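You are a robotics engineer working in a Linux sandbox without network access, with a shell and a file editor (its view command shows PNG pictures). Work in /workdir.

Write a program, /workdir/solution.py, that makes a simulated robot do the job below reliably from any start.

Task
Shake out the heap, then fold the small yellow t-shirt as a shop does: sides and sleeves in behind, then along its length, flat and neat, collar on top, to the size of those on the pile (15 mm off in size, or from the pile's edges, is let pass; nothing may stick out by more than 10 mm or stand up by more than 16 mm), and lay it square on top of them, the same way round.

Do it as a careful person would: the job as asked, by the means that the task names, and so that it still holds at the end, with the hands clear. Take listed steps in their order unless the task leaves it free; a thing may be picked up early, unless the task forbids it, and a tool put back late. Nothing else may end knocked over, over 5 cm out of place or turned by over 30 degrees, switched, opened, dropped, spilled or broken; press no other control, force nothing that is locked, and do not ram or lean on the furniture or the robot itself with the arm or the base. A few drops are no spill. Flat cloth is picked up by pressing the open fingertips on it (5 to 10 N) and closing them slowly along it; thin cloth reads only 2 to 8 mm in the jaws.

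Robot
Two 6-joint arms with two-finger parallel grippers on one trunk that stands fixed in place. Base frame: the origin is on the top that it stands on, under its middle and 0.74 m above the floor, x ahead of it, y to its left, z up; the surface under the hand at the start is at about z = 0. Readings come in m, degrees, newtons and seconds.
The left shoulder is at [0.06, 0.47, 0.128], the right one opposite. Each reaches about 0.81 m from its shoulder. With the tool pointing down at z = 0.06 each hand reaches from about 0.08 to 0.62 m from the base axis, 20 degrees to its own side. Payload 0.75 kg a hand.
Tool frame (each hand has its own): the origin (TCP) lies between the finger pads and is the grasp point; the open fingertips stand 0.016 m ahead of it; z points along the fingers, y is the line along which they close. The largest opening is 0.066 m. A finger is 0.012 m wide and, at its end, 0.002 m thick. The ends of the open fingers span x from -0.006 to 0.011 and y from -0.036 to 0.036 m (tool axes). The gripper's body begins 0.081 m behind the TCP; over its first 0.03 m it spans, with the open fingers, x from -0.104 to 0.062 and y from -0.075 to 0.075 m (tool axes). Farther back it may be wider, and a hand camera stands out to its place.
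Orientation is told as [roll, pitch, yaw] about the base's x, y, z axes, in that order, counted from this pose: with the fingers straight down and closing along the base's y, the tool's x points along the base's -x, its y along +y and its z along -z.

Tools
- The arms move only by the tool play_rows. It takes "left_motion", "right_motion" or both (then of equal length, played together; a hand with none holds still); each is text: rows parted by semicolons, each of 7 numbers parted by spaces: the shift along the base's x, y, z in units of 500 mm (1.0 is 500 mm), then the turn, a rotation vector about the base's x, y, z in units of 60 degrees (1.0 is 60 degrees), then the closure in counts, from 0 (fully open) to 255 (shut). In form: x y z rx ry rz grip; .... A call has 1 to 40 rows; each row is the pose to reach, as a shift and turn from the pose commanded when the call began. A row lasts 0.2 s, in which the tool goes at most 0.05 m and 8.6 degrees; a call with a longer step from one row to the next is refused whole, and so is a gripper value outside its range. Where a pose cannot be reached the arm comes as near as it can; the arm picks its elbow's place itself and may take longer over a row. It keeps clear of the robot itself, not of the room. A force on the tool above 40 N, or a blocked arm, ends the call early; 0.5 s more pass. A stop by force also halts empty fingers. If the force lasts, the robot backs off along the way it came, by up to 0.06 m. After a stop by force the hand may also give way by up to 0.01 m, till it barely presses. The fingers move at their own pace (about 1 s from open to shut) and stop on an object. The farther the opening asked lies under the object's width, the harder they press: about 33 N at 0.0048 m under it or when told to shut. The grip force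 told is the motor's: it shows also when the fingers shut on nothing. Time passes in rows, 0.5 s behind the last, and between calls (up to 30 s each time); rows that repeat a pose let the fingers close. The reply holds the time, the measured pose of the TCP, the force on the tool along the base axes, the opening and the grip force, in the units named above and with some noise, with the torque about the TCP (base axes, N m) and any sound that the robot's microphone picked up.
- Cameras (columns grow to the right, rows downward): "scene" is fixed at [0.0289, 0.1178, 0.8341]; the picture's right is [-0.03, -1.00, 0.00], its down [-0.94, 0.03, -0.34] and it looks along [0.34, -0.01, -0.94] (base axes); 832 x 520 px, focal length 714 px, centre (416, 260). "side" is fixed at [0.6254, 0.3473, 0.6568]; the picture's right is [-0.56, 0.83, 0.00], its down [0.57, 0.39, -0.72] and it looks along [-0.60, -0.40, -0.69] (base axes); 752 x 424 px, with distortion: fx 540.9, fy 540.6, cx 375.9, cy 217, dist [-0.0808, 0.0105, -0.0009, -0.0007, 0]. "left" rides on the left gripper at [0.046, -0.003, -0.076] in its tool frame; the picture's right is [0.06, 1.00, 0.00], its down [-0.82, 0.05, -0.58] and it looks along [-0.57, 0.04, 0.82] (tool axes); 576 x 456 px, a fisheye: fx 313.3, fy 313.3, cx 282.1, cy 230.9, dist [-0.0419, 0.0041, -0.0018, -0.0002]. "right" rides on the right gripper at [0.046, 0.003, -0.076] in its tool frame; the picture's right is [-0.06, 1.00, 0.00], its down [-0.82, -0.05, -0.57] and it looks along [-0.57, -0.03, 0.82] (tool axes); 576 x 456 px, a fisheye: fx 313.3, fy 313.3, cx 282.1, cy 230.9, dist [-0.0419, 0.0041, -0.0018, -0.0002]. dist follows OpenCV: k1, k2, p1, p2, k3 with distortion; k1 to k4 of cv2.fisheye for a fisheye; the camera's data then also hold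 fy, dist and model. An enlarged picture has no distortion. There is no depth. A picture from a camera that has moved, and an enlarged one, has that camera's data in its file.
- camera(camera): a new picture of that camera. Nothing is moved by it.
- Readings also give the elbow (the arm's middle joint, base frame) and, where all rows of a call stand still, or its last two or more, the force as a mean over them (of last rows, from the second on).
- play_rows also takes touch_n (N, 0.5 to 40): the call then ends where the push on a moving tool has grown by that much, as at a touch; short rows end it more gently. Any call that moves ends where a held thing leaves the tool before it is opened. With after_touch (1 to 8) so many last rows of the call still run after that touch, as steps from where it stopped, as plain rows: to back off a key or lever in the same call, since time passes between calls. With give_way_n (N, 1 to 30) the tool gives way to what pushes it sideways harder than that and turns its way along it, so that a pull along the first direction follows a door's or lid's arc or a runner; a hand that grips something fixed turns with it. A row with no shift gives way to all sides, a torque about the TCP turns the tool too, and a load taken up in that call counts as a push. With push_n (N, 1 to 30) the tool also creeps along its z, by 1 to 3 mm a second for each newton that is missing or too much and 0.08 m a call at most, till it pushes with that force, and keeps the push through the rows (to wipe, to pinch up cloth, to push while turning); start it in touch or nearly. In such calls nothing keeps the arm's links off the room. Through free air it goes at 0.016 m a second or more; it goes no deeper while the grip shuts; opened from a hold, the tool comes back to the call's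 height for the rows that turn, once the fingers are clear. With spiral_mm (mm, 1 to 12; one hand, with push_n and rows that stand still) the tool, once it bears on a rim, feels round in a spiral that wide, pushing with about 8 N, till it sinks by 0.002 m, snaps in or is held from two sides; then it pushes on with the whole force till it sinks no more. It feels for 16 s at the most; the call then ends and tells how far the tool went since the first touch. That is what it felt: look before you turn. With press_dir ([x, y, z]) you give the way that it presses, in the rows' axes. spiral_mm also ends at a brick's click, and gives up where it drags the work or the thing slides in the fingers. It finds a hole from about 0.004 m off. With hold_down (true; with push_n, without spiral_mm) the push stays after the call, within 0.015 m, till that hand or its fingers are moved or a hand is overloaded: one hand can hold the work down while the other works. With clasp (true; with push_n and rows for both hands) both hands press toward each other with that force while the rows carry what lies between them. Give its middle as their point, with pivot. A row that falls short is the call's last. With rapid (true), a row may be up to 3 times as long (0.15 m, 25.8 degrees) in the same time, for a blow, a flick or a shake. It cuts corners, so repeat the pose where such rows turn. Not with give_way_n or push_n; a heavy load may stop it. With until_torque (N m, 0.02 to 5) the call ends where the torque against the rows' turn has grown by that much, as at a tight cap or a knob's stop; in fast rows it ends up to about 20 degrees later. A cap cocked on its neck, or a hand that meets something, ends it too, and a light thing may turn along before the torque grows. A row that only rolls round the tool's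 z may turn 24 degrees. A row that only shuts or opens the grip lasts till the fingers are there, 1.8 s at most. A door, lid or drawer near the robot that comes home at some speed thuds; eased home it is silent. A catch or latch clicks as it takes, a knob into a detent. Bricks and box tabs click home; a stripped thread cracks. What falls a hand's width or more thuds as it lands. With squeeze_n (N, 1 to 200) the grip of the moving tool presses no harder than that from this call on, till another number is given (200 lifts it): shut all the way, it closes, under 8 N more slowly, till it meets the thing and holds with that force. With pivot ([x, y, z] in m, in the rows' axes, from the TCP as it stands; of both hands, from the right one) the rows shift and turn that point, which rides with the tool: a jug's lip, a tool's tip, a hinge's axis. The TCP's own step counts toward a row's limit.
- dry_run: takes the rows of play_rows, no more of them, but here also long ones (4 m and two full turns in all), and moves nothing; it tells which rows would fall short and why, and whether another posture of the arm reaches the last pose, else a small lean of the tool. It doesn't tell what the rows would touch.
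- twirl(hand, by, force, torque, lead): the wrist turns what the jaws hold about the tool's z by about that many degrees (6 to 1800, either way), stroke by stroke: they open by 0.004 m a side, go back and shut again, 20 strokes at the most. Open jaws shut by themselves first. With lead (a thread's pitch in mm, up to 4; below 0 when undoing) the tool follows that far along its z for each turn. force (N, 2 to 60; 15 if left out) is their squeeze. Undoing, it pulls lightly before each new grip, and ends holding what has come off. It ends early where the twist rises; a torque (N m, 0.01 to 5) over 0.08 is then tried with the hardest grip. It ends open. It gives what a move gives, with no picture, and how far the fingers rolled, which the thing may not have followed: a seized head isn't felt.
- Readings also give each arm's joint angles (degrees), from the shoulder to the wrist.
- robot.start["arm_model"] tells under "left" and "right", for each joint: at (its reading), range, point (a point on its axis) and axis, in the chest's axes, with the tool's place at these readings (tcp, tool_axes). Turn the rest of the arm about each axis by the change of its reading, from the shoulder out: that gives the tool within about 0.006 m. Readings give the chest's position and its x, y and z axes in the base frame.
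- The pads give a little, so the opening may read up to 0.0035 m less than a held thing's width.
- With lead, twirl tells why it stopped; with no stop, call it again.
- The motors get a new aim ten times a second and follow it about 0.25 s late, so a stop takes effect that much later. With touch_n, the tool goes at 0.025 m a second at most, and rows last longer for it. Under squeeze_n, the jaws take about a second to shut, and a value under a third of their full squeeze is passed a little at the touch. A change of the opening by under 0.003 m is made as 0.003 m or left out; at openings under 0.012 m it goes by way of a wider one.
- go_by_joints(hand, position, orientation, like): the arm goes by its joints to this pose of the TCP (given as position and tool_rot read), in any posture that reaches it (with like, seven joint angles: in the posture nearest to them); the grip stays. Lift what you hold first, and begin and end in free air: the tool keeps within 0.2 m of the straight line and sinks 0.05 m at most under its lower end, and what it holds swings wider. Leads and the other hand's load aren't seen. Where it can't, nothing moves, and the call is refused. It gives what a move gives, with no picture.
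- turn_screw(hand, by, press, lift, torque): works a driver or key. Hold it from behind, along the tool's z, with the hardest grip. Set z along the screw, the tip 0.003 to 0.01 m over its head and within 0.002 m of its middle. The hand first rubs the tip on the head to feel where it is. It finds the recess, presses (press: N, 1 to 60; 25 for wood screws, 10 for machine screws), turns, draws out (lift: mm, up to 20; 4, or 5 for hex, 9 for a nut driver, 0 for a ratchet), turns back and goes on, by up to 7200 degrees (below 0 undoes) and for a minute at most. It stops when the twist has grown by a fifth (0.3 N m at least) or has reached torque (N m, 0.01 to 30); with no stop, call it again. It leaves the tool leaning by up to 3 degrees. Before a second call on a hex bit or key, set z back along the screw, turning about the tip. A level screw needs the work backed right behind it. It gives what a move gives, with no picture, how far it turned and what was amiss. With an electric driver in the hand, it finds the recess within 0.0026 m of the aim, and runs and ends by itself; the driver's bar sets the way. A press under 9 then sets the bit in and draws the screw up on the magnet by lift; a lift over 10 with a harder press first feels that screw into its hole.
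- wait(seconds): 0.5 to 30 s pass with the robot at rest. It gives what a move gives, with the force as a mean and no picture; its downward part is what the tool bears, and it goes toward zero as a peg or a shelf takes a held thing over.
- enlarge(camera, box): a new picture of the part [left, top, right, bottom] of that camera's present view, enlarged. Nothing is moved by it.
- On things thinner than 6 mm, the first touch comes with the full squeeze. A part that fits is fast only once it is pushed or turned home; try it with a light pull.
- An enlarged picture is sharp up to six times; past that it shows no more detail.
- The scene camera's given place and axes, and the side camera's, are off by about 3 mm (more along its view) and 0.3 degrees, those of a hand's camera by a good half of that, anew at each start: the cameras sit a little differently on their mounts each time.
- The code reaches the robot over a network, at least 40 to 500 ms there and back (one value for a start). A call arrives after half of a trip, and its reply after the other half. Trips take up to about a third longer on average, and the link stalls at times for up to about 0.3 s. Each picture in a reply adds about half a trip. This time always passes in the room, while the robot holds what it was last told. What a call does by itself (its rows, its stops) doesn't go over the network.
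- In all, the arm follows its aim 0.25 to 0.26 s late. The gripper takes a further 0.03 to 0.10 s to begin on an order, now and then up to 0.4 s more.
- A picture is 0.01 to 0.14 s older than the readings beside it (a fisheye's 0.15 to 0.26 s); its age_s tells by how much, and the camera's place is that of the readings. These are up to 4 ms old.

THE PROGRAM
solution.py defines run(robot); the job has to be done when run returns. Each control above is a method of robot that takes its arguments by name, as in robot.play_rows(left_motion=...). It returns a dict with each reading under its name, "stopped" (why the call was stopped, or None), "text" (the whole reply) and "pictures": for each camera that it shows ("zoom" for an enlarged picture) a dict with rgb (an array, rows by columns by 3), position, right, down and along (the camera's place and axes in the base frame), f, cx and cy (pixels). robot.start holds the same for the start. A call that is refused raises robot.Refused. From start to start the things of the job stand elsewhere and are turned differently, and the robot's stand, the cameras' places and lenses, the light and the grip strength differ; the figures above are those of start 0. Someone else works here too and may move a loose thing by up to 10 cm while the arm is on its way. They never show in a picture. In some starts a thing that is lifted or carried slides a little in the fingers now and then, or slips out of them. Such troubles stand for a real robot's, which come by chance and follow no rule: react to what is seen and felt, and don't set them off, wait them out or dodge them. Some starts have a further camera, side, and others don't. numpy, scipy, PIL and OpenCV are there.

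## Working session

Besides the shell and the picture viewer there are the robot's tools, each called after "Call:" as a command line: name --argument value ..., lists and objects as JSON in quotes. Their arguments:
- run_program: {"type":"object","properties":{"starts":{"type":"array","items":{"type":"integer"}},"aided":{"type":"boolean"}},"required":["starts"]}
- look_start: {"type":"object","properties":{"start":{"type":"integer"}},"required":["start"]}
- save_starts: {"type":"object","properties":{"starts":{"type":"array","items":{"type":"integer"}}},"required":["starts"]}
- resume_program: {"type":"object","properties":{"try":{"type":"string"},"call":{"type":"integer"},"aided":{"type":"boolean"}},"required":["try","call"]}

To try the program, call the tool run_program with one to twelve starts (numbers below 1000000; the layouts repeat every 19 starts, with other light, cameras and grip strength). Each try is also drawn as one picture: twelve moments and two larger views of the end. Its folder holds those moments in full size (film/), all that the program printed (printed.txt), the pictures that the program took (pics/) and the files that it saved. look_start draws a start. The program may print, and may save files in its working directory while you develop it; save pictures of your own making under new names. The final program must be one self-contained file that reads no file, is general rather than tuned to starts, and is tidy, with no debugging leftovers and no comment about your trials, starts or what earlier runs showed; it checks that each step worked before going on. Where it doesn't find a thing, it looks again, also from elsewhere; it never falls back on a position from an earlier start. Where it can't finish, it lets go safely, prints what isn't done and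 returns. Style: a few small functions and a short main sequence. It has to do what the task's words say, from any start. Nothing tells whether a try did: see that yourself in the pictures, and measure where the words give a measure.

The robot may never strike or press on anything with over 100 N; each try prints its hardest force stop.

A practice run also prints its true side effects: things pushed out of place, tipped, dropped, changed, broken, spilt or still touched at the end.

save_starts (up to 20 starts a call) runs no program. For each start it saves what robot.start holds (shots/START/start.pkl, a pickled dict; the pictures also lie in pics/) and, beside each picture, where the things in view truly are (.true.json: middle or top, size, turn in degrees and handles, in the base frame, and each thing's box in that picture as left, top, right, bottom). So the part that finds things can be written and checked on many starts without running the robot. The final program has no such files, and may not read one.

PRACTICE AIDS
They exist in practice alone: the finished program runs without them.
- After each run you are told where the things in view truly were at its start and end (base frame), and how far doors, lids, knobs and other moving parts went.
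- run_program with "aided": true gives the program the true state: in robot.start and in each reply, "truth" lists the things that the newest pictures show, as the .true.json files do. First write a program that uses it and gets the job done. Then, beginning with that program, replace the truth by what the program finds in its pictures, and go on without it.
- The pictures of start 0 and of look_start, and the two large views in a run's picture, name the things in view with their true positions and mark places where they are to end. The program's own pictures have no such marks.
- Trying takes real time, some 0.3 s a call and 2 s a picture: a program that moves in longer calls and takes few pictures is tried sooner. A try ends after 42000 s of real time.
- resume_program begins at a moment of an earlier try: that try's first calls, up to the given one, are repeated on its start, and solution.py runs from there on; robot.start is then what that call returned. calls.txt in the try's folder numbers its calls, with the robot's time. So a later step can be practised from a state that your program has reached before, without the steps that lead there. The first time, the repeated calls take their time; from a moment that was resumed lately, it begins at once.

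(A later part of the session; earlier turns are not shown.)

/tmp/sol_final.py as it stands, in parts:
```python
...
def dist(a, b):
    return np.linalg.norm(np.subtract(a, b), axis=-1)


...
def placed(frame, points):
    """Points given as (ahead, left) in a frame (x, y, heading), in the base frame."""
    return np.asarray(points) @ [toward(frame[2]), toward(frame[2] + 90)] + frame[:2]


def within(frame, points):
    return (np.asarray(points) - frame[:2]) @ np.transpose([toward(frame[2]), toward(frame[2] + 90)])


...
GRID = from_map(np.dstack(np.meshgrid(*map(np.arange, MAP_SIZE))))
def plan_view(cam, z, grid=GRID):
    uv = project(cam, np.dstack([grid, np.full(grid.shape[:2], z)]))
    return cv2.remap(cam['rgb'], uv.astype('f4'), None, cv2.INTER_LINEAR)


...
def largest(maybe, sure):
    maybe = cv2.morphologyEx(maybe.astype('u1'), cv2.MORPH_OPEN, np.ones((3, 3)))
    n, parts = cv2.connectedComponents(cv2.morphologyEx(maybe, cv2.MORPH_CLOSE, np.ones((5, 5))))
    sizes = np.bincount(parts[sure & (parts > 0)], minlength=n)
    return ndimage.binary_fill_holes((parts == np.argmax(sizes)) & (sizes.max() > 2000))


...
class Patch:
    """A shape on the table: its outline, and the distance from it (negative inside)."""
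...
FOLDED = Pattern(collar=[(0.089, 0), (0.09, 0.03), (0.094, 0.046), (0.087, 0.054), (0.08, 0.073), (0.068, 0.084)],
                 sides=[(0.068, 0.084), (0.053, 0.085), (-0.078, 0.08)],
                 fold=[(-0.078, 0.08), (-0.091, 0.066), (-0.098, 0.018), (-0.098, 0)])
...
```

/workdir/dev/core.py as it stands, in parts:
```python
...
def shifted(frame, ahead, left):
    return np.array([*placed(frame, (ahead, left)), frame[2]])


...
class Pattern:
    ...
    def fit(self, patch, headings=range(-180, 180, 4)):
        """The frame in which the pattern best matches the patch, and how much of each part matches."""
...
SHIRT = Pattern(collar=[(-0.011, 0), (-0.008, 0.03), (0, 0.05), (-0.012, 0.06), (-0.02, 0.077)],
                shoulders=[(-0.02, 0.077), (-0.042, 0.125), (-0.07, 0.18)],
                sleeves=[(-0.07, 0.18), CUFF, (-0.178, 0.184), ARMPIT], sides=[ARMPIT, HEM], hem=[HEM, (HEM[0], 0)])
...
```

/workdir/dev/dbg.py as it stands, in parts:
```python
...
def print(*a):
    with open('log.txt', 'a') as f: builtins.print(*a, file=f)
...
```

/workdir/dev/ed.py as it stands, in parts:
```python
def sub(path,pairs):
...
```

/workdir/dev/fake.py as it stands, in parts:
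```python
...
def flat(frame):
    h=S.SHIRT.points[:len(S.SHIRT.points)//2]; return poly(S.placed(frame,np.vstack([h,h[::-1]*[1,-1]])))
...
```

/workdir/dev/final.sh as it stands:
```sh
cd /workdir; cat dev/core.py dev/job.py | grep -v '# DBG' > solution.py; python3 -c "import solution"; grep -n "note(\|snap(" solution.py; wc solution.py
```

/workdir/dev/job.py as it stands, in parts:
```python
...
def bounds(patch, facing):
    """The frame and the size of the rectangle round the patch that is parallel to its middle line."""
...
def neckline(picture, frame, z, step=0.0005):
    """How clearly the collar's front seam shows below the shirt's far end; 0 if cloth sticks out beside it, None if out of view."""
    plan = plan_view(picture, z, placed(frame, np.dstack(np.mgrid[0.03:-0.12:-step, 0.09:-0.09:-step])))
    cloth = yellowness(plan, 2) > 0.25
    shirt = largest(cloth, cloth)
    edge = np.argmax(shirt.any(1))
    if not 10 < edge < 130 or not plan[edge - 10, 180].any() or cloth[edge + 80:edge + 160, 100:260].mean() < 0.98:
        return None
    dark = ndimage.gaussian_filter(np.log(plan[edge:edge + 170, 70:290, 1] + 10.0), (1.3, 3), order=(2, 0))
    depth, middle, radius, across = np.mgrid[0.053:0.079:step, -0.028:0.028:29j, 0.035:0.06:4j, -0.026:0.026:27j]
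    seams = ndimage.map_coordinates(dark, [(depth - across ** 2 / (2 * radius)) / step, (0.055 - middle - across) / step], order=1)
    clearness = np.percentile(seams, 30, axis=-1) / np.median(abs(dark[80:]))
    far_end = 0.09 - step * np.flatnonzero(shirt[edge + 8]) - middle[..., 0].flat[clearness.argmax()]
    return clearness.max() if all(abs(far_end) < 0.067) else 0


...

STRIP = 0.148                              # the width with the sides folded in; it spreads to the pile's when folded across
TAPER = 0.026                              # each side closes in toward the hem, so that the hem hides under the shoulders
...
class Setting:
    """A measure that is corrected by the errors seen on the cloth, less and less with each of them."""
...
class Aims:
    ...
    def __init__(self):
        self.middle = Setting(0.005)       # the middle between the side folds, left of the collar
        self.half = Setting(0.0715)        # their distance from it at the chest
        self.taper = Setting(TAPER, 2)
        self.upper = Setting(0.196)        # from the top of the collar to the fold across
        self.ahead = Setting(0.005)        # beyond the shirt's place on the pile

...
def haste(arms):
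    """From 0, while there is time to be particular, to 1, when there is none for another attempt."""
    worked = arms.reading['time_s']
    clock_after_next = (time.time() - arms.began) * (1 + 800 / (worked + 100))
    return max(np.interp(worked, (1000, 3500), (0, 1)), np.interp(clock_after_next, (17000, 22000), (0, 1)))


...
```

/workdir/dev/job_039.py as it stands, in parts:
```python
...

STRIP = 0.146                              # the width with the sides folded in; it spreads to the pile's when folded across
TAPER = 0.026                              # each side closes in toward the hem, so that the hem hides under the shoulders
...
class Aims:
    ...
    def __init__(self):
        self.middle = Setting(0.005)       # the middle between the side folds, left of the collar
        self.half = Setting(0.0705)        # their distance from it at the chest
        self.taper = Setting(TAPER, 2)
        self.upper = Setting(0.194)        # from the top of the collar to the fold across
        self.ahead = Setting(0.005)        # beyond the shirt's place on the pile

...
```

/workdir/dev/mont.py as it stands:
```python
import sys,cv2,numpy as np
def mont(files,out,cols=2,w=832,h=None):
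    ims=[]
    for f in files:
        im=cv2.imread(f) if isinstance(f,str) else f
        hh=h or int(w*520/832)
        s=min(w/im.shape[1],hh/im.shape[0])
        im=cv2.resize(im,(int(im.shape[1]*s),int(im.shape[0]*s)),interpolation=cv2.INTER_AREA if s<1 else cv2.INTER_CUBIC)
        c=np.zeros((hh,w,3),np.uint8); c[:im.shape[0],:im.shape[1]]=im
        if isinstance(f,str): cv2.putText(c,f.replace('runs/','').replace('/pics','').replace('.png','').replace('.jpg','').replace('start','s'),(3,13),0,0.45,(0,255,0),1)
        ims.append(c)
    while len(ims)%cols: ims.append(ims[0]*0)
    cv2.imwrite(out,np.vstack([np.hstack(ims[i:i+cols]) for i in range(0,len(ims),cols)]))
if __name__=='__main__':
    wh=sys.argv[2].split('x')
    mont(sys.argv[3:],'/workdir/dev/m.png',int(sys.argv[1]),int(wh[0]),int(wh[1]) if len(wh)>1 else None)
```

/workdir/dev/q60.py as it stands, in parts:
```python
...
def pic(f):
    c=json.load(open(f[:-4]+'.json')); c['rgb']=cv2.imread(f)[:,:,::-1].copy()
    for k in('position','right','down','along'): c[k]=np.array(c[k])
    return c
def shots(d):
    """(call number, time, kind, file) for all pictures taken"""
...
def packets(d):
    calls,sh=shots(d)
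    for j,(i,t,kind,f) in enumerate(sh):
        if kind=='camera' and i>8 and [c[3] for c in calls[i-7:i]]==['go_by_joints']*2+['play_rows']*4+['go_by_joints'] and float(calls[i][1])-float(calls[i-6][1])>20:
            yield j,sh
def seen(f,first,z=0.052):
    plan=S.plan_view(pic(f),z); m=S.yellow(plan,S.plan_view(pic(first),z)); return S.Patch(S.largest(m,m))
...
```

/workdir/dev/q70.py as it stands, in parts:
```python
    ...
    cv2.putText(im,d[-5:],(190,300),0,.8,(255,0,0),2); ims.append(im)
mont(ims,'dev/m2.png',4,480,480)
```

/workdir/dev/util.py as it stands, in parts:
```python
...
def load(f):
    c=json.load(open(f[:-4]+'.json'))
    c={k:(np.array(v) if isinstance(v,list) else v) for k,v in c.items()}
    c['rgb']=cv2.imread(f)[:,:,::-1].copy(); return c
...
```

View /workdir/dev/m.png

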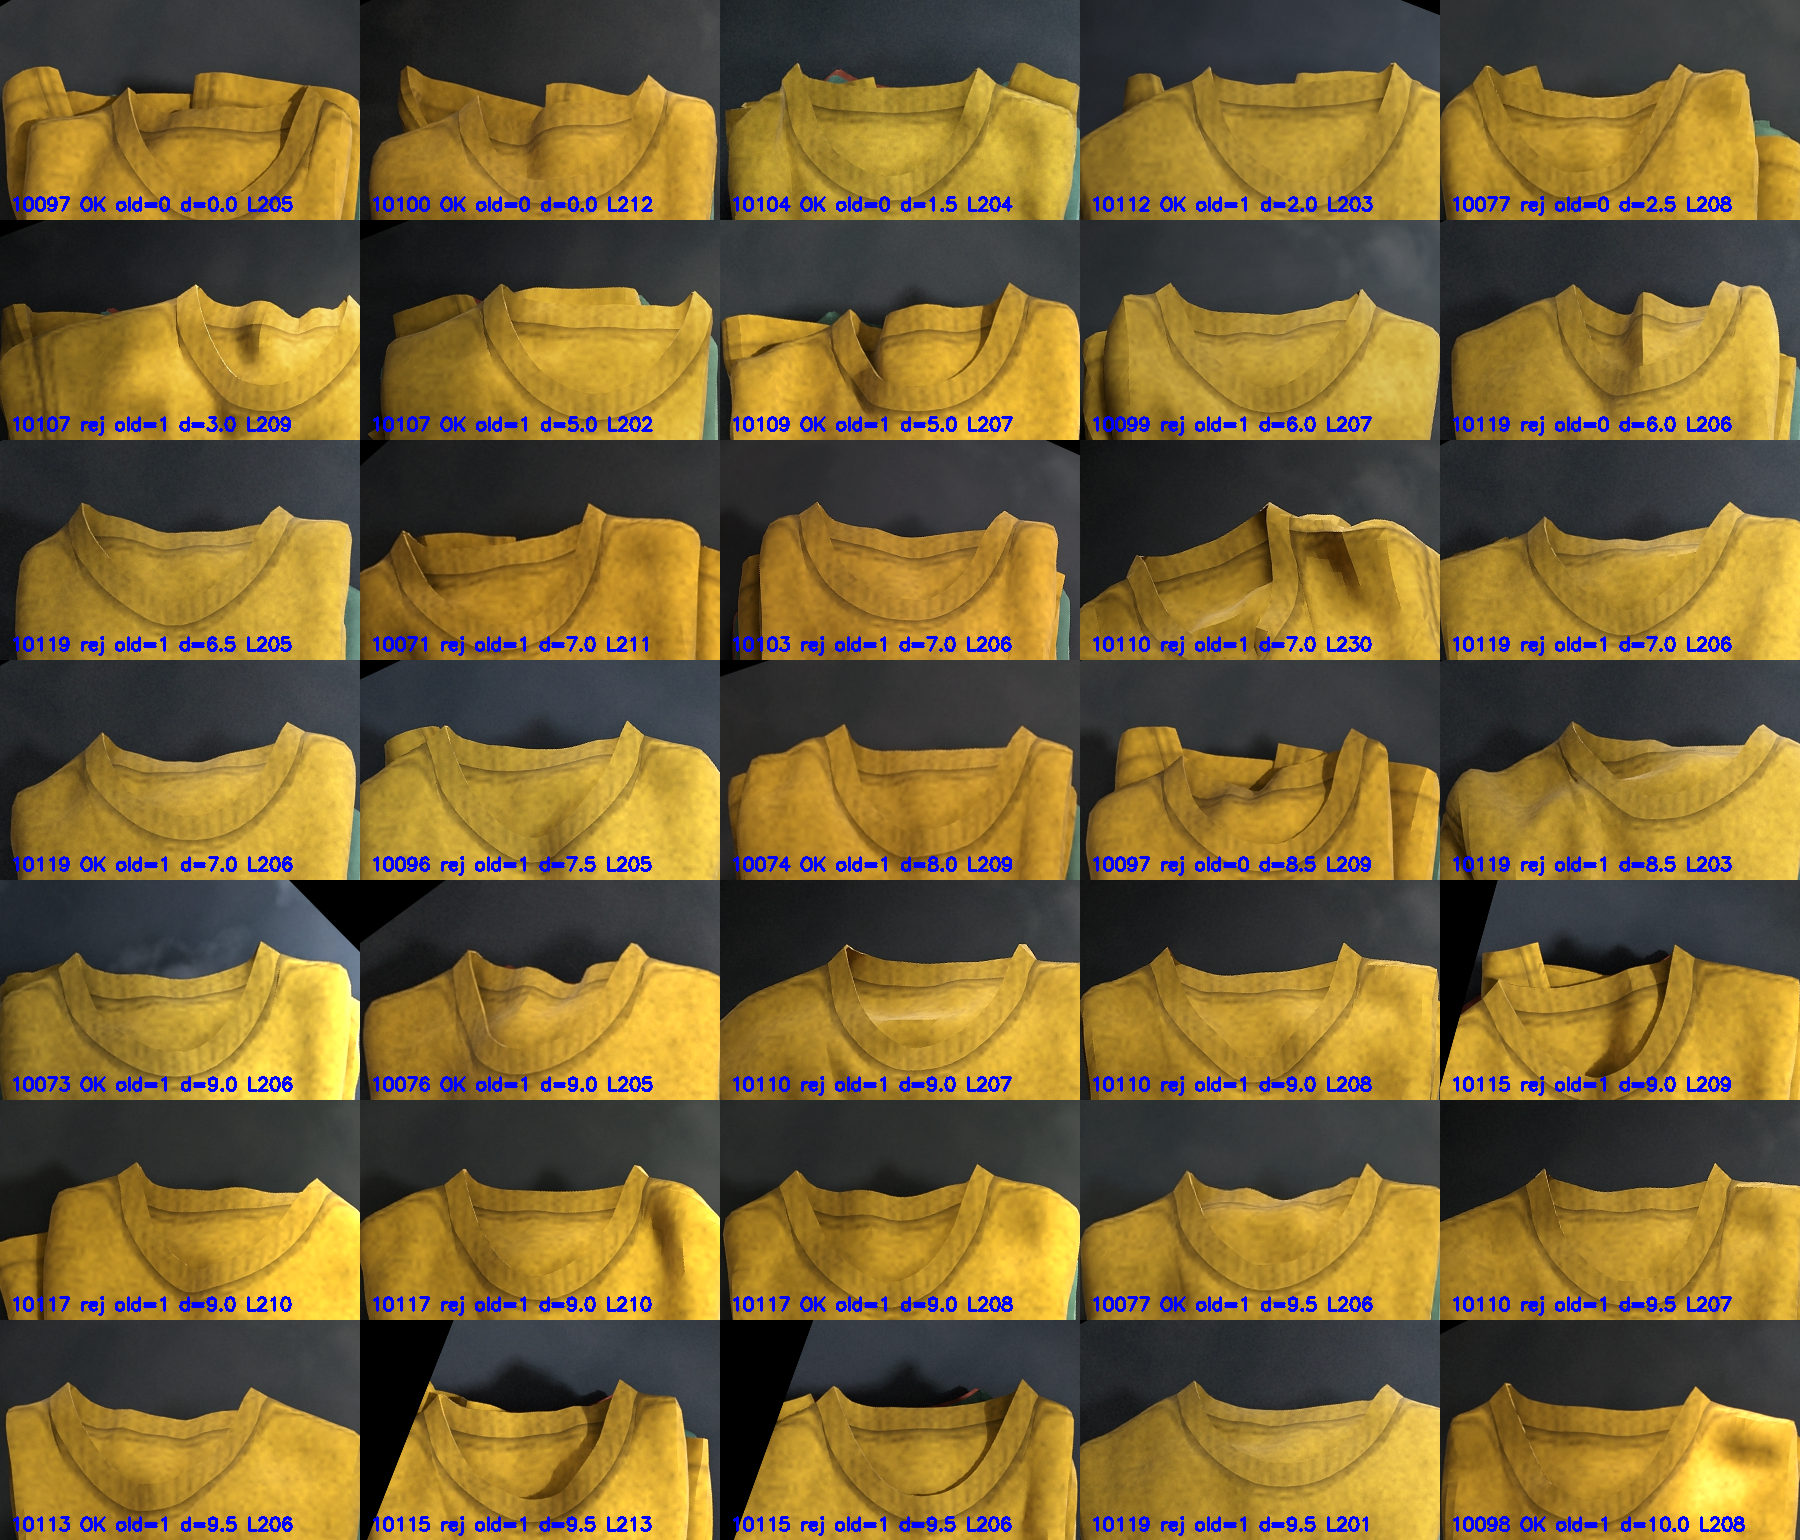

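```bash
cd /workdir; grep -n "far_end" dev/core.py dev/job.py; cat dev/final.sh; cat dev/ed.py; grep -n "DBG" dev/job.py dev/core.py | head -30
python3 - <<'EOF'
import sys; sys.path.insert(0,'dev')
from ed import sub
import subprocess
f='dev/core.py' if 'far_end' in open('dev/core.py').read() else 'dev/job.py'
sub(f,[("""    far_end = 0.09 - step * np.flatnonzero(shirt[edge + 8]) - middle[..., 0].flat[clearness.argmax()]
    return clearness.max() if all(abs(far_end) < 0.067) else 0
""","""    back, left = (np.argwhere(shirt[edge:]) * (step, -step) + (0, 0.09 - middle[..., 0].flat[clearness.argmax()])).T
    shoulders_fall = all(back[s * left > 0.072].min(initial=1) - back[s * left > 0].min() > 0.0058 for s in (1, -1))
    return clearness.max() if shoulders_fall and all(abs(left[back < 0.0042]) < 0.067) else 0
""")])
EOF
sh dev/final.sh
cat > dev/q73.py <<'EOF'
"""old against new neckline on all saved collar pictures"""
import sys,glob,cv2,numpy as np,pickle,re,importlib.util
sys.path.insert(0,'/workdir'); sys.path.insert(0,'/workdir/dev')
from q60 import *
import solution_040 as O
n={'flat':[0,0,0],'packet':[0,0,0]}; ims=[]
for r in ('037','039','040'):
  for d in sorted(glob.glob(f'runs/{r}_start*')):
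    calls,sh=shots(d); pk={j for j,_ in packets(d)}
    for j in pk:
        p=seen(sh[j][3],sh[0][3]); fr,size=S.bounds(p,-15); z=[s[3] for s in sh[j:j+4] if s[2]=='enlarge']
        if not z: continue
        a,b=(M.neckline(pic(z[0]),shifted(fr,size[0]/2,0),0.055) for M in (O,S))
        if a is None: assert b is None; continue
        n['packet'][0]+=1; n['packet'][1]+=a>3; n['packet'][2]+=b>3
        if (a>3)!=(b>3): print('packet',z[0],a,b)
    for j,s in enumerate(sh):
        if s[2]=='enlarge' and not any(0<=j-k<=7 for k in pk) and calls[s[0]-2][3]=='camera':
            f=[t[3] for t in sh[j-3:j-1] if 'scene' in t[3]]
            if not f: continue
            p=seen(f[-1],sh[0][3],0.004); fr,m=S.SHIRT.fit(p,range(-12,13,4))
            a,b=(M.neckline(pic(s[3]),fr,0.005) for M in (O,S))
            if a is None: assert b is None; continue
            n['flat'][0]+=1; n['flat'][1]+=a>3; n['flat'][2]+=b>3
            if (a>3)!=(b>3): print('flat',s[3],a,b)
print(n)
EOF
time python3 dev/q73.py
```

```text
dev/job.py:72:    far_end = 0.09 - step * np.flatnonzero(shirt[edge + 8]) - middle[..., 0].flat[clearness.argmax()]
dev/job.py:73:    return clearness.max() if all(abs(far_end) < 0.067) else 0
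cd /workdir; cat dev/core.py dev/job.py | grep -v '# DBG' > solution.py; python3 -c "import solution"; grep -n "note(\|snap(" solution.py; wc solution.py
def sub(path,pairs):
    s=open(path).read()
    for p in pairs:
        if len(p)==3:
            i=s.index(p[0]); j=s.index(p[1],i) if p[1] else len(s); s=s[:i]+p[2]+s[j:]
        else:
            assert s.count(p[0])==1,(s.count(p[0]),p[0]); s=s.replace(*p)
    open(path,'w').write(s)
dev/job.py:80:        note('collar', camera, str(clearness)[:5])  # DBG
dev/job.py:122:        note('rope', dist(xy, LANE[1]))  # DBG
dev/job.py:208:        note('fit', frame, list(match.values()), body, list(square.values()), shirt.area)  # DBG
dev/job.py:309:    note('edge', frame, np.ptp(middle - slope * along))  # DBG
dev/job.py:327:    note('strip', strip, size, min(left - right), width, max(left - right)); profile(shirt, strip, (0.15, 0.08, 0, -0.08, -0.17)); note('lopsided', lopsided, aims.middle.value * 1000, aims.half.value * 1000)  # DBG
dev/job.py:352:        note('sighted', h, around.reshape(-1, 2)[pointed.argmax()], pointed.max()); cv2.imwrite(f'tip{arms.robot.n:03d}{h}.png', (dark * 100 + pointed * 150)[::-1, ::-1].astype('u1'))  # DBG
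dev/job.py:373:    note('misplaced', ahead.max(), left.min(), left.max())  # DBG
dev/job.py:382:    note('strip1', strip, size); profile(shirt, strip, np.array([0.35, 0.15, -0.1, -0.35]) * size[0])  # DBG
dev/job.py:421:    note('check', size - PILE_SIZE, overhang, flare, frame[2] - pile[2])  # DBG
dev/job.py:471:                note('pile', cameras[0], frame, list(match.values()), patch.area)  # DBG
dev/job.py:520:            note('return', now, home, turn, ahead, left)  # DBG
dev/job.py:577:    robot.arms = arms  # DBG
dev/core.py:224:        note('settle', h, z0 * 1000, z1 * 1000, np.degrees([slope0, slope1]), spots[h][4:] - w[4:], (felt[1][h][0][:2] - w[:2]) * 1000)  # DBG
  966  5977 47376 solution.py
packet runs/039_start10107/pics/322_zoom.png 10.405704585631147 0
packet runs/040_start10109/pics/161_zoom.png 12.166216681542762 0
packet runs/040_start10112/pics/459_zoom.png 9.493288776608836 0
flat runs/040_start10119/pics/044_zoom.png 7.2747219791150215 0
{'flat': [166, np.int64(124), np.int64(123)], 'packet': [85, np.int64(70), np.int64(67)]}
real	1m3.832s
user	1m0.889s
sys	0m4.199s
```

```bash
cd /workdir; for r in 039 040; do for d in runs/${r}_*; do echo $d $(stat -c %y $d/film.png | cut -c12-19) $(stat -c %y $d/solution.py | cut -c12-19) $(tail -1 $d/calls.txt | awk '{print $1,$2}'); done; done; for d in runs/009_* runs/010_* runs/011_* runs/022_* runs/014_*; do echo $d $(stat -c %y $d/film.png | cut -c1-19) $(stat -c %y $d/solution.py | cut -c12-19) $(tail -1 $d/calls.txt | awk '{print $1,$2}'); done; stat -c '%y %n' dev/solution_038.py dev/solution_040.py
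```

```text
runs/039_start10096 00:00:00 22:02:45 685 1518.1
runs/039_start10097 00:00:00 22:02:42 709 1666.1
runs/039_start10098 00:00:00 22:02:35 125 311.3
runs/039_start10099 00:00:00 22:02:45 929 2327.9
runs/039_start10100 00:00:00 22:02:36 139 305.2
runs/039_start10101 00:00:00 22:02:44 133 331.1
runs/039_start10102 00:00:00 22:02:43 146 310.7
runs/039_start10103 00:00:00 22:02:35 332 708.5
runs/039_start10104 00:00:00 22:02:35 248 631.0
runs/039_start10105 00:00:00 22:02:44 767 1888.3
runs/039_start10106 00:00:00 22:02:34 556 1347.6
runs/039_start10107 00:00:00 22:02:35 302 649.2
runs/040_start10108 00:00:00 03:21:41 973 2370.6
runs/040_start10109 00:00:00 03:21:52 150 332.8
runs/040_start10110 00:00:00 03:21:40 1241 2841.3
runs/040_start10111 00:00:00 03:21:56 683 1573.7
runs/040_start10112 00:00:00 03:21:41 442 1083.0
runs/040_start10113 00:00:00 03:21:55 675 1579.3
runs/040_start10114 00:00:00 03:21:40 381 868.5
runs/040_start10115 00:00:00 03:21:53 1285 2996.3
runs/040_start10116 00:00:00 03:21:41 1248 2619.4
runs/040_start10117 00:00:00 03:21:51 620 1388.1
runs/040_start10118 00:00:00 03:21:39 212 470.6
runs/040_start10119 00:00:00 03:21:51 918 2120.7
runs/009_start0 1970-01-01 00:00:00 07:08:45 77 180.0
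runs/010_start2 1970-01-01 00:00:00 07:29:04 77 163.8
runs/011_start2 1970-01-01 00:00:00 08:01:53 88 185.8
runs/022_start1900 1970-01-01 00:00:00 23:29:09 32 62.5
runs/022_start2106 1970-01-01 00:00:00 23:29:21 32 59.9
runs/022_start3829 1970-01-01 00:00:00 23:29:06 32 60.6
runs/022_start3887 1970-01-01 00:00:00 23:28:54 36 64.1
runs/022_start3929 1970-01-01 00:00:00 23:29:05 32 67.7
runs/022_start3950 1970-01-01 00:00:00 23:28:59 32 55.8
runs/022_start3952 1970-01-01 00:00:00 23:29:27 21 24.8
runs/022_start3987 1970-01-01 00:00:00 23:28:57 32 62.7
runs/014_start369 1970-01-01 00:00:00 09:41:55 24 72.0
runs/014_start409 1970-01-01 00:00:00 09:41:54 24 62.3
runs/014_start431 1970-01-01 00:00:00 09:41:54 24 72.9
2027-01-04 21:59:08.960261023 +0000 dev/solution_038.py
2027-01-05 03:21:16.468843982 +0000 dev/solution_040.py
```

```bash
cd /workdir; python3 - <<'EOF'
import cv2,numpy as np
ims=[]
for s in (10114,10115,10116):
    im=cv2.imread(f'runs/040_start{s}/film.png'); h=im.shape[0]; ims.append(im[h*3//5:]); print(im.shape)
w=max(i.shape[1] for i in ims)
cv2.imwrite('dev/m.png',np.vstack([np.pad(i,((0,0),(0,w-i.shape[1]),(0,0))) for i in ims]))
import sys; sys.path.insert(0,'dev')
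from q60 import *
ims=[]
for n in (390,398,402,410):
    f=f'runs/040_start10114/pics/{n}_scene.png'
    fr=np.array([0.315,0.443,0]) if n>395 else np.array([0.29,0.19,0])
    plan=S.plan_view(pic(f),0.04,placed(fr,np.dstack(np.mgrid[0.16:-0.16:-0.00067,0.16:-0.16:-0.00067])))
    im=(255*(plan[:,:,::-1]/255.)**0.6).astype('u1').copy(); cv2.putText(im,str(n),(10,30),0,1,(0,255,0),2); ims.append(im)
mont(ims,'dev/m2.png',4,478,478)
EOF
tail -25 runs/040_start10114/calls.txt | cut -c1-80
```

```text
(1000, 1280, 3)
(1000, 1280, 3)
(1000, 1280, 3)
357 823.9 s camera
358 824.1 s camera
359 824.2 s enlarge
360 824.4 s camera
361 824.4 s enlarge
362 829.9 s play_rows
363 834.3 s play_rows
364 836.9 s play_rows
365 836.9 s camera
366 840.4 s play_rows
367 845.6 s play_rows
368 848.2 s play_rows
369 848.2 s camera
370 850.3 s play_rows
371 850.4 s camera
372 854.1 s play_rows
373 856.9 s play_rows
374 858.9 s play_rows
375 859.7 s go_by_joints
376 862.8 s play_rows
377 862.9 s camera
378 864.4 s play_rows
379 867.0 s play_rows
380 867.7 s go_by_joints
381 868.5 s go_by_joints
```

View /workdir/dev/m.png

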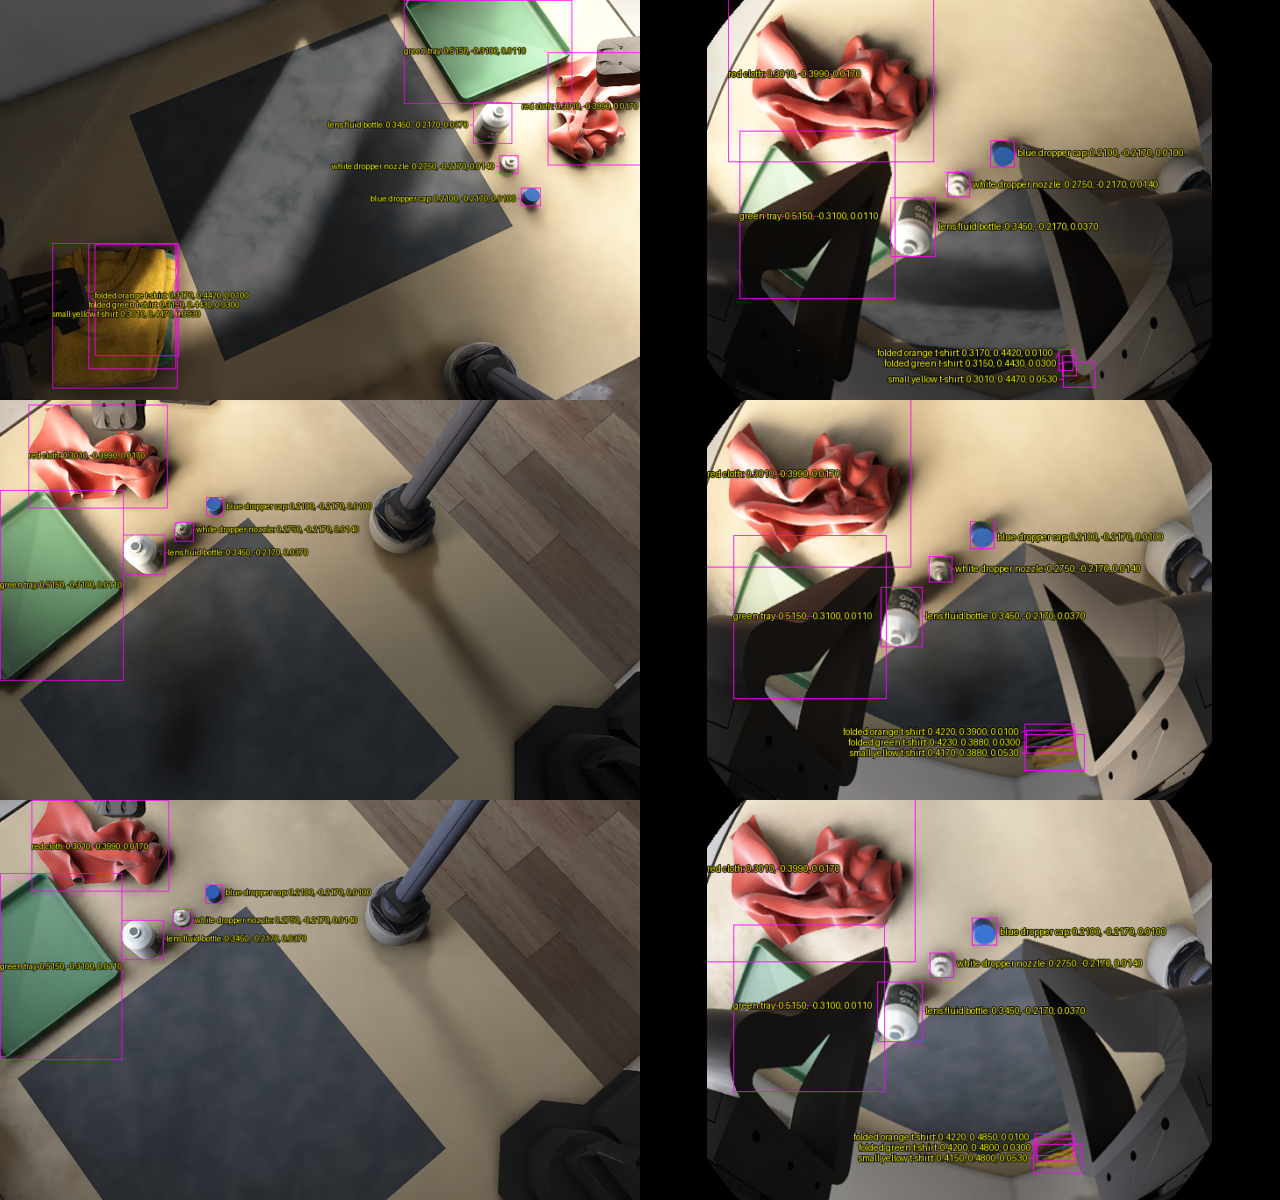

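View /workdir/dev/m2.png

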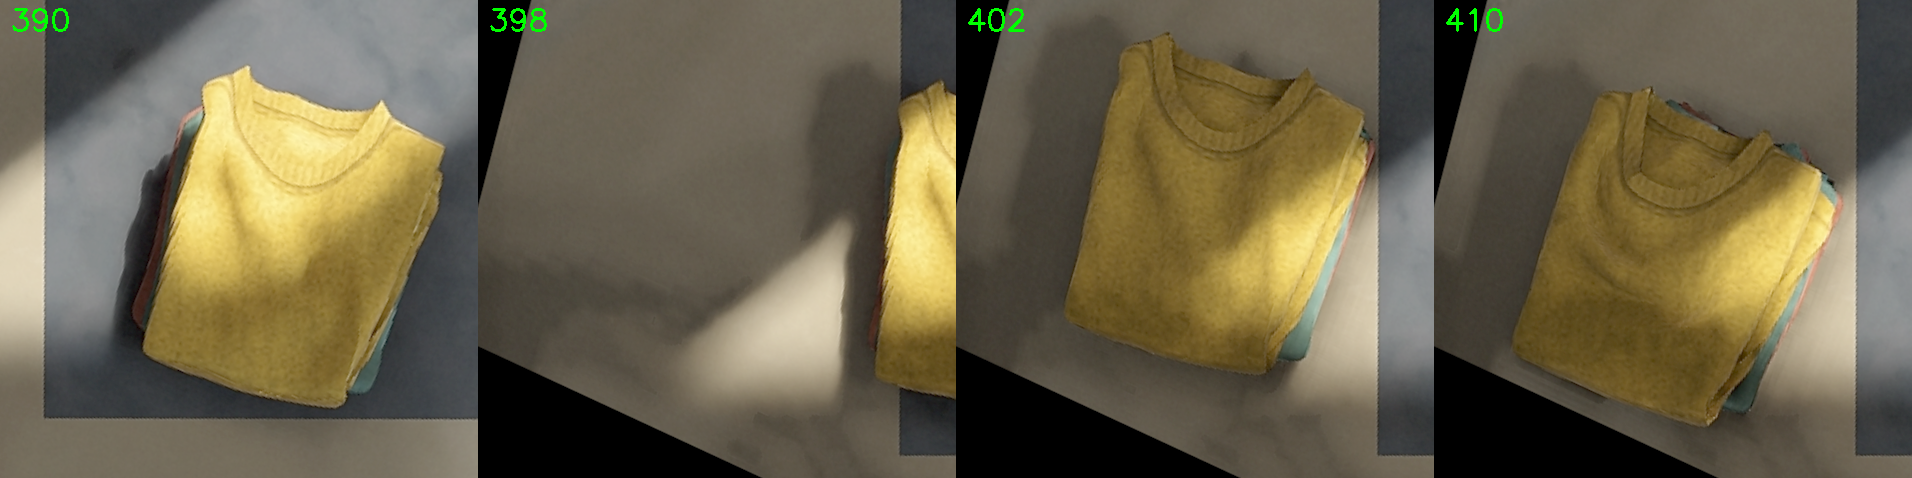

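```bash
cd /workdir; cat > dev/q74.py <<'EOF'
"""the pile's way home"""
import sys,glob,cv2,numpy as np
sys.path.insert(0,'/workdir'); sys.path.insert(0,'/workdir/dev')
from q60 import *
np.set_printoptions(suppress=True,precision=0)
def fit(files,colour,first,facing):
    z=0.03 if colour is S.green else 0.05
    mask, blind = np.zeros(S.GRID.shape[:2], bool), True
    for f in files:
        cam=f[:-4].split('_')[-1]; p=pic(f)
        plan,fi=S.plan_view(p,z),S.plan_view(pic(first[cam]) if cam in first else p,z)
        iv=S.ndimage.binary_erosion(S.ndimage.binary_fill_holes(plan.any(-1)), iterations=3, border_value=1)
        mask=mask|blind&iv&colour(plan,fi)
        if mask.any(): blind=blind&~iv
    mask=S.largest(mask,mask)
    if not mask.any(): return None
    P=S.Patch(mask); fr,m=S.FOLDED.fit(P,range(facing-56,facing+57,4))
    return fr,np.mean(list(m.values())),P
if __name__=='__main__':
 truth={}
 for f in glob.glob('shots/*/pics/*.true.json'):
    t=json.load(open(f)); t=t if isinstance(t,list) else t.get('things',t)
    for x in (t if isinstance(t,list) else [dict(v,name=k) for k,v in t.items() if isinstance(v,dict)]):
        if 'green t' in x.get('name',''): truth[int(f.split('/')[1])%19]=x
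 print(len(truth),truth.get(10114%19))
 for r in ('039','040'):
  for d in sorted(glob.glob(f'runs/{r}_start*')):
    calls,sh=shots(d); j=list(packets(d))[-1][0]
    first={s[3][:-4].split('_')[-1]:s[3] for s in sh[:2][::-1]}
    k=max(i for i,s in enumerate(sh) if s[2]=='enlarge'); groups=[]
    for s in sh[k+1:]:
        if 'scene' in s[3]: groups.append([s[3]])
        elif len(groups[-1])<3 and 'left' not in groups[-1][-1]: groups[-1].append(s[3])
    x=truth[int(d[-5:])%19]; home=np.array((x.get('middle') or x.get('top'))[:2])
    out=[]
    for g in groups:
        q=fit(g,S.yellow,first,-10)
        if q: out.append(str(np.r_[(q[0][:2]-home)*1000,q[0][2]].round()))
    print(d[-5:],home*1000,x.get('turn'),' '.join(out),'SLIDE' if [c[3] for c in calls[sh[k][0]:]].count('go_by_joints')>2 else '')
EOF
time python3 dev/q74.py
```

```text
19 {'name': 'green tray', 'centre': [0.515, -0.31, 0.011], 'size': [0.222, 0.222, 0.022], 'yaw': -90.0, 'tilt': 0, 'foot_top_z': [0.0, 0.022], 'box': [-55, 137, 26, 221]}Traceback (most recent call last):
  File "/workdir/dev/q74.py", line 34, in <module>
    x=truth[int(d[-5:])%19]; home=np.array((x.get('middle') or x.get('top'))[:2])
                                           ~~~~~~~~~~~~~~~~~~~~~~~~~~~~~~~~~^^^^
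TypeError: 'NoneType' object is not subscriptable

real	0m0.614s
user	0m0.618s
sys	0m0.081s
```

```bash
cd /workdir; sed -i "s/'green t' in/'green t-shirt' in/; s/(x.get('middle') or x.get('top'))/x['centre']/; s/x.get('turn')/x.get('yaw')/" dev/q74.py; time python3 dev/q74.py
```

```text
19 {'name': 'folded green t-shirt', 'centre': [0.3, 0.453, 0.03], 'size': [0.18, 0.199, 0.02], 'yaw': -103.0, 'tilt': 0, 'foot_top_z': [0.02, 0.041], 'box': [335, -27, 523, 165]}
10096 [416. 385.] -104.0 [ -96. -119.  -13.] [ -57. -134.  -22.] [  1.  -3. -28.] 
10097 [417. 479.] -89.0 [ -99. -217.    1.] [  -3. -222.   -3.] [  7. -10.  -7.] 
10098 [323. 438.] -79.0 [  -3. -174.   -2.] [ 0. -2.  1.] 
10099 [396. 430.] -60.0 [ -84. -179.   -2.] [  18. -187.   -6.] [ -3. -23.  20.] 
10100 [332. 452.] -101.0 [ -12. -175.   -5.] [ 4. 16. -8.] 
10101 [322. 454.] -95.0 [ -15. -180.   -4.] [  4.   2. -10.] 
10102 [416. 441.] -122.0 [-104. -167.   -2.] [ -79. -167.   -2.] [ -2.  13. -39.] 
10103 [318. 465.] -102.0 [  -5. -200.   -2.] [ -2.   5. -13.] 
10104 [385. 462.] -105.0 [ -76. -193.    3.] [ -37. -189.    3.] [ -2.  10. -22.] 
10105 [434. 466.] -114.0 [-112. -201.   -6.] [ -66. -209.   -6.] [ 26. -17. -34.] 
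10106 [347. 374.] -67.0 [ -35. -106.   -2.] [   9. -121.   -7.] [ 6.  2. 10.] 
10107 [339. 390.] -105.0 [ -28. -117.   -2.] [ -8.  23. -18.] 
10108 [339. 412.] -125.0 [ -26. -142.   -7.] [ 15.   8. -34.] 
10109 [355. 475.] -114.0 [ -36. -192.   -1.] [ -5.  33. -22.] 
10110 [373. 451.] -103.0 [ -64. -179.    9.] [ -18. -167.   20.] [-36.  26.   2.] [-37.  27.   3.] [-36.  26.   3.] [-37.  26.   2.] [-11.  11.   2.] SLIDE
10111 [324. 409.] -105.0 [ -10. -128.   -4.] [  7.  20. -10.] 
10112 [398. 423.] -64.0 [ -87. -147.    7.] [  41. -126.   15.] [-1. 12. 20.] 
10113 [328. 386.] -65.0 [ -19. -124.    2.] [   3. -120.    1.] [-19.  -2.  20.] 
10114 [300. 453.] -103.0 [  11. -207.   -9.] [ 34. -26. -16.] [ 35. -25. -18.] [ -0. -12. -22.] SLIDE
10115 [416. 385.] -104.0 [-100. -120.  -13.] [ -53. -133.  -18.] [ -0.   9. -26.] 
10116 [417. 479.] -89.0 [ -99. -214.  -12.] [ -27. -243.  -22.] [ 6. -3. -0.] 
10117 [323. 438.] -79.0 [  -6. -167.    3.] [-16.   6.   5.] 
10118 [396. 430.] -60.0 [ -79. -170.   -1.] [  34. -172.   -1.] [ 2. -2. 23.] 
10119 [332. 452.] -101.0 [ -18. -176.   -4.] [  0.   6. -11.] 
real	0m16.568s
user	0m15.767s
sys	0m1.168s
```

```bash
cd /workdir; cat > dev/q75.py <<'EOF'
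"""the shirt against the true pile at the very end; camera error taken from the pile at the start"""
import sys; sys.path.insert(0,'/workdir/dev')
from q74 import *
END={10108:(.349,.415),10109:(.355,.501),10111:(.327,.420),10112:(.390,.431),10113:(.317,.385),10114:(.315,.443),10117:(.302,.441),10118:(.394,.421),10119:(.331,.462)}
HOME={10108:(.339,.412),10109:(.355,.475),10111:(.324,.409),10112:(.398,.423),10113:(.328,.386),10114:(.300,.453),10117:(.323,.438),10118:(.396,.430),10119:(.332,.452)}
for s in END:
    d=f'runs/040_start{s}'; calls,sh=shots(d); first={x[3][:-4].split('_')[-1]:x[3] for x in sh[:2][::-1]}
    best=None
    for x in [x for x in sh if 'scene' in x[3]][:32]:
        q=fit([x[3]],S.green,first,-10)
        if q and S.dist(q[0][:2],HOME[s])<.02 and (best is None or q[1]>best[1]): best=q
        if q and q[1]>.8 and S.dist(q[0][:2],HOME[s])>.1: break
    fr,m,P=fit([[x[3] for x in sh if 'scene' in x[3]][-1]],S.yellow,first,-10)
    if best is None: print(s,'no view'); continue
    err=best[0][:2]-HOME[s]; b,size=S.bounds(P,fr[2]); pile=np.array([*END[s]+err,b[2]]); w=within(pile,P.outline)
    print(s,'cam',err*1000,'size',size*1000,'overhang far,left,near,right',((np.array([w.max(0),-w.min(0)])-S.PILE_SIZE/2)*1000).ravel())
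EOF
time python3 dev/q75.py
```

```text
10108 cam [3. 1.] size [199. 174.] overhang far,left,near,right [-0.  3.  0. -9.]
10109 cam [-3. 11.] size [210. 176.] overhang far,left,near,right [  1. -15.  10.  11.]
10111 cam [2. 4.] size [206. 185.] overhang far,left,near,right [ 5.  6.  2. -1.]
10112 cam [4. 4.] size [199. 188.] overhang far,left,near,right [ 1.  4. -2.  3.]
10113 cam [-2. -2.] size [201. 178.] overhang far,left,near,right [-2.  4.  4. -6.]
10114 cam [-6. -5.] size [201. 173.] overhang far,left,near,right [-8. -4. 10. -3.]
10117 cam [ 1. -1.] size [200. 179.] overhang far,left,near,right [ 5.  0. -3. -1.]
10118 cam [ 2. -2.] size [204. 175.] overhang far,left,near,right [  1.   5.   3. -10.]
10119 cam [ 0. -6.] size [201. 170.] overhang far,left,near,right [ 6. -1. -3. -9.]
real	0m26.856s
user	0m25.599s
sys	0m2.007s
```

```bash
cd /workdir; python3 - <<'EOF'
import sys; sys.path.insert(0,'dev')
from ed import sub
sub('dev/job.py',[("STRIP = 0.148 ","STRIP = 0.146 "),("Setting(0.0715)","Setting(0.0705)"),
 ("np.interp(worked, (1000, 3500), (0, 1)), np.interp(clock_after_next, (17000, 22000), (0, 1))","np.interp(worked, (1000, 3500, 7000), (0, 0.9, 1)), np.interp(clock_after_next, (17000, 37000), (0, 1))"),
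 ("back[s * left > 0].min()","back[s * left > 0].min(initial=1)")])
EOF
sh dev/final.sh; cp solution.py dev/solution_final.py; diff dev/solution_040.py solution.py
grep -n -E "open\(|imwrite|imread|pickle|truth|DBG|load" solution.py
python3 - <<'EOF'
import solution as S, time, types
for w,c in (300,3000),(2000,15000),(3500,25000),(4300,31000),(4500,33000),(7000,5000),(7100,5000):
    print(w,c,S.haste(types.SimpleNamespace(reading={'time_s':w},began=time.time()-c)))
EOF
python3 dev/q73.py; grep -h -i "slipp\|Taking a new" runs/040_*/printed.txt | sort | uniq -c; grep -l -i "slipp\|left the tool" runs/040_*/printed.txt
```

```text
  966  5979 47396 solution.py
464,465c464,466
<     far_end = 0.09 - step * np.flatnonzero(shirt[edge + 8]) - middle[..., 0].flat[clearness.argmax()]
<     return clearness.max() if all(abs(far_end) < 0.067) else 0
---
>     back, left = (np.argwhere(shirt[edge:]) * (step, -step) + (0, 0.09 - middle[..., 0].flat[clearness.argmax()])).T
>     shoulders_fall = all(back[s * left > 0.072].min(initial=1) - back[s * left > 0].min(initial=1) > 0.0058 for s in (1, -1))
>     return clearness.max() if shoulders_fall and all(abs(left[back < 0.0042]) < 0.067) else 0
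624c625
< STRIP = 0.148                              # the width with the sides folded in; it spreads to the pile's when folded across
---
> STRIP = 0.146                              # the width with the sides folded in; it spreads to the pile's when folded across
646c647
<         self.half = Setting(0.0715)        # their distance from it at the chest
---
>         self.half = Setting(0.0705)        # their distance from it at the chest
659c660
<     return max(np.interp(worked, (1000, 3500), (0, 1)), np.interp(clock_after_next, (17000, 22000), (0, 1)))
---
>     return max(np.interp(worked, (1000, 3500, 7000), (0, 0.9, 1)), np.interp(clock_after_next, (17000, 37000), (0, 1)))
300 3000 0.0
2000 15000 0.36000000000000004
3500 25000 0.9
4300 31000 0.9818181818463585
4500 33000 1.0
7000 5000 1.0
7100 5000 1.0
packet runs/039_start10107/pics/322_zoom.png 10.405704585631147 0
packet runs/040_start10109/pics/161_zoom.png 12.166216681542762 0
packet runs/040_start10112/pics/459_zoom.png 9.493288776608836 0
flat runs/040_start10119/pics/044_zoom.png 7.2747219791150215 0
{'flat': [166, np.int64(124), np.int64(123)], 'packet': [85, np.int64(70), np.int64(67)]}
      1 Taking a new hold: stopped in row 4 (left hand): the held thing left the tool; the commanded pose is now the measured one.
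runs/040_start10110/printed.txt
```

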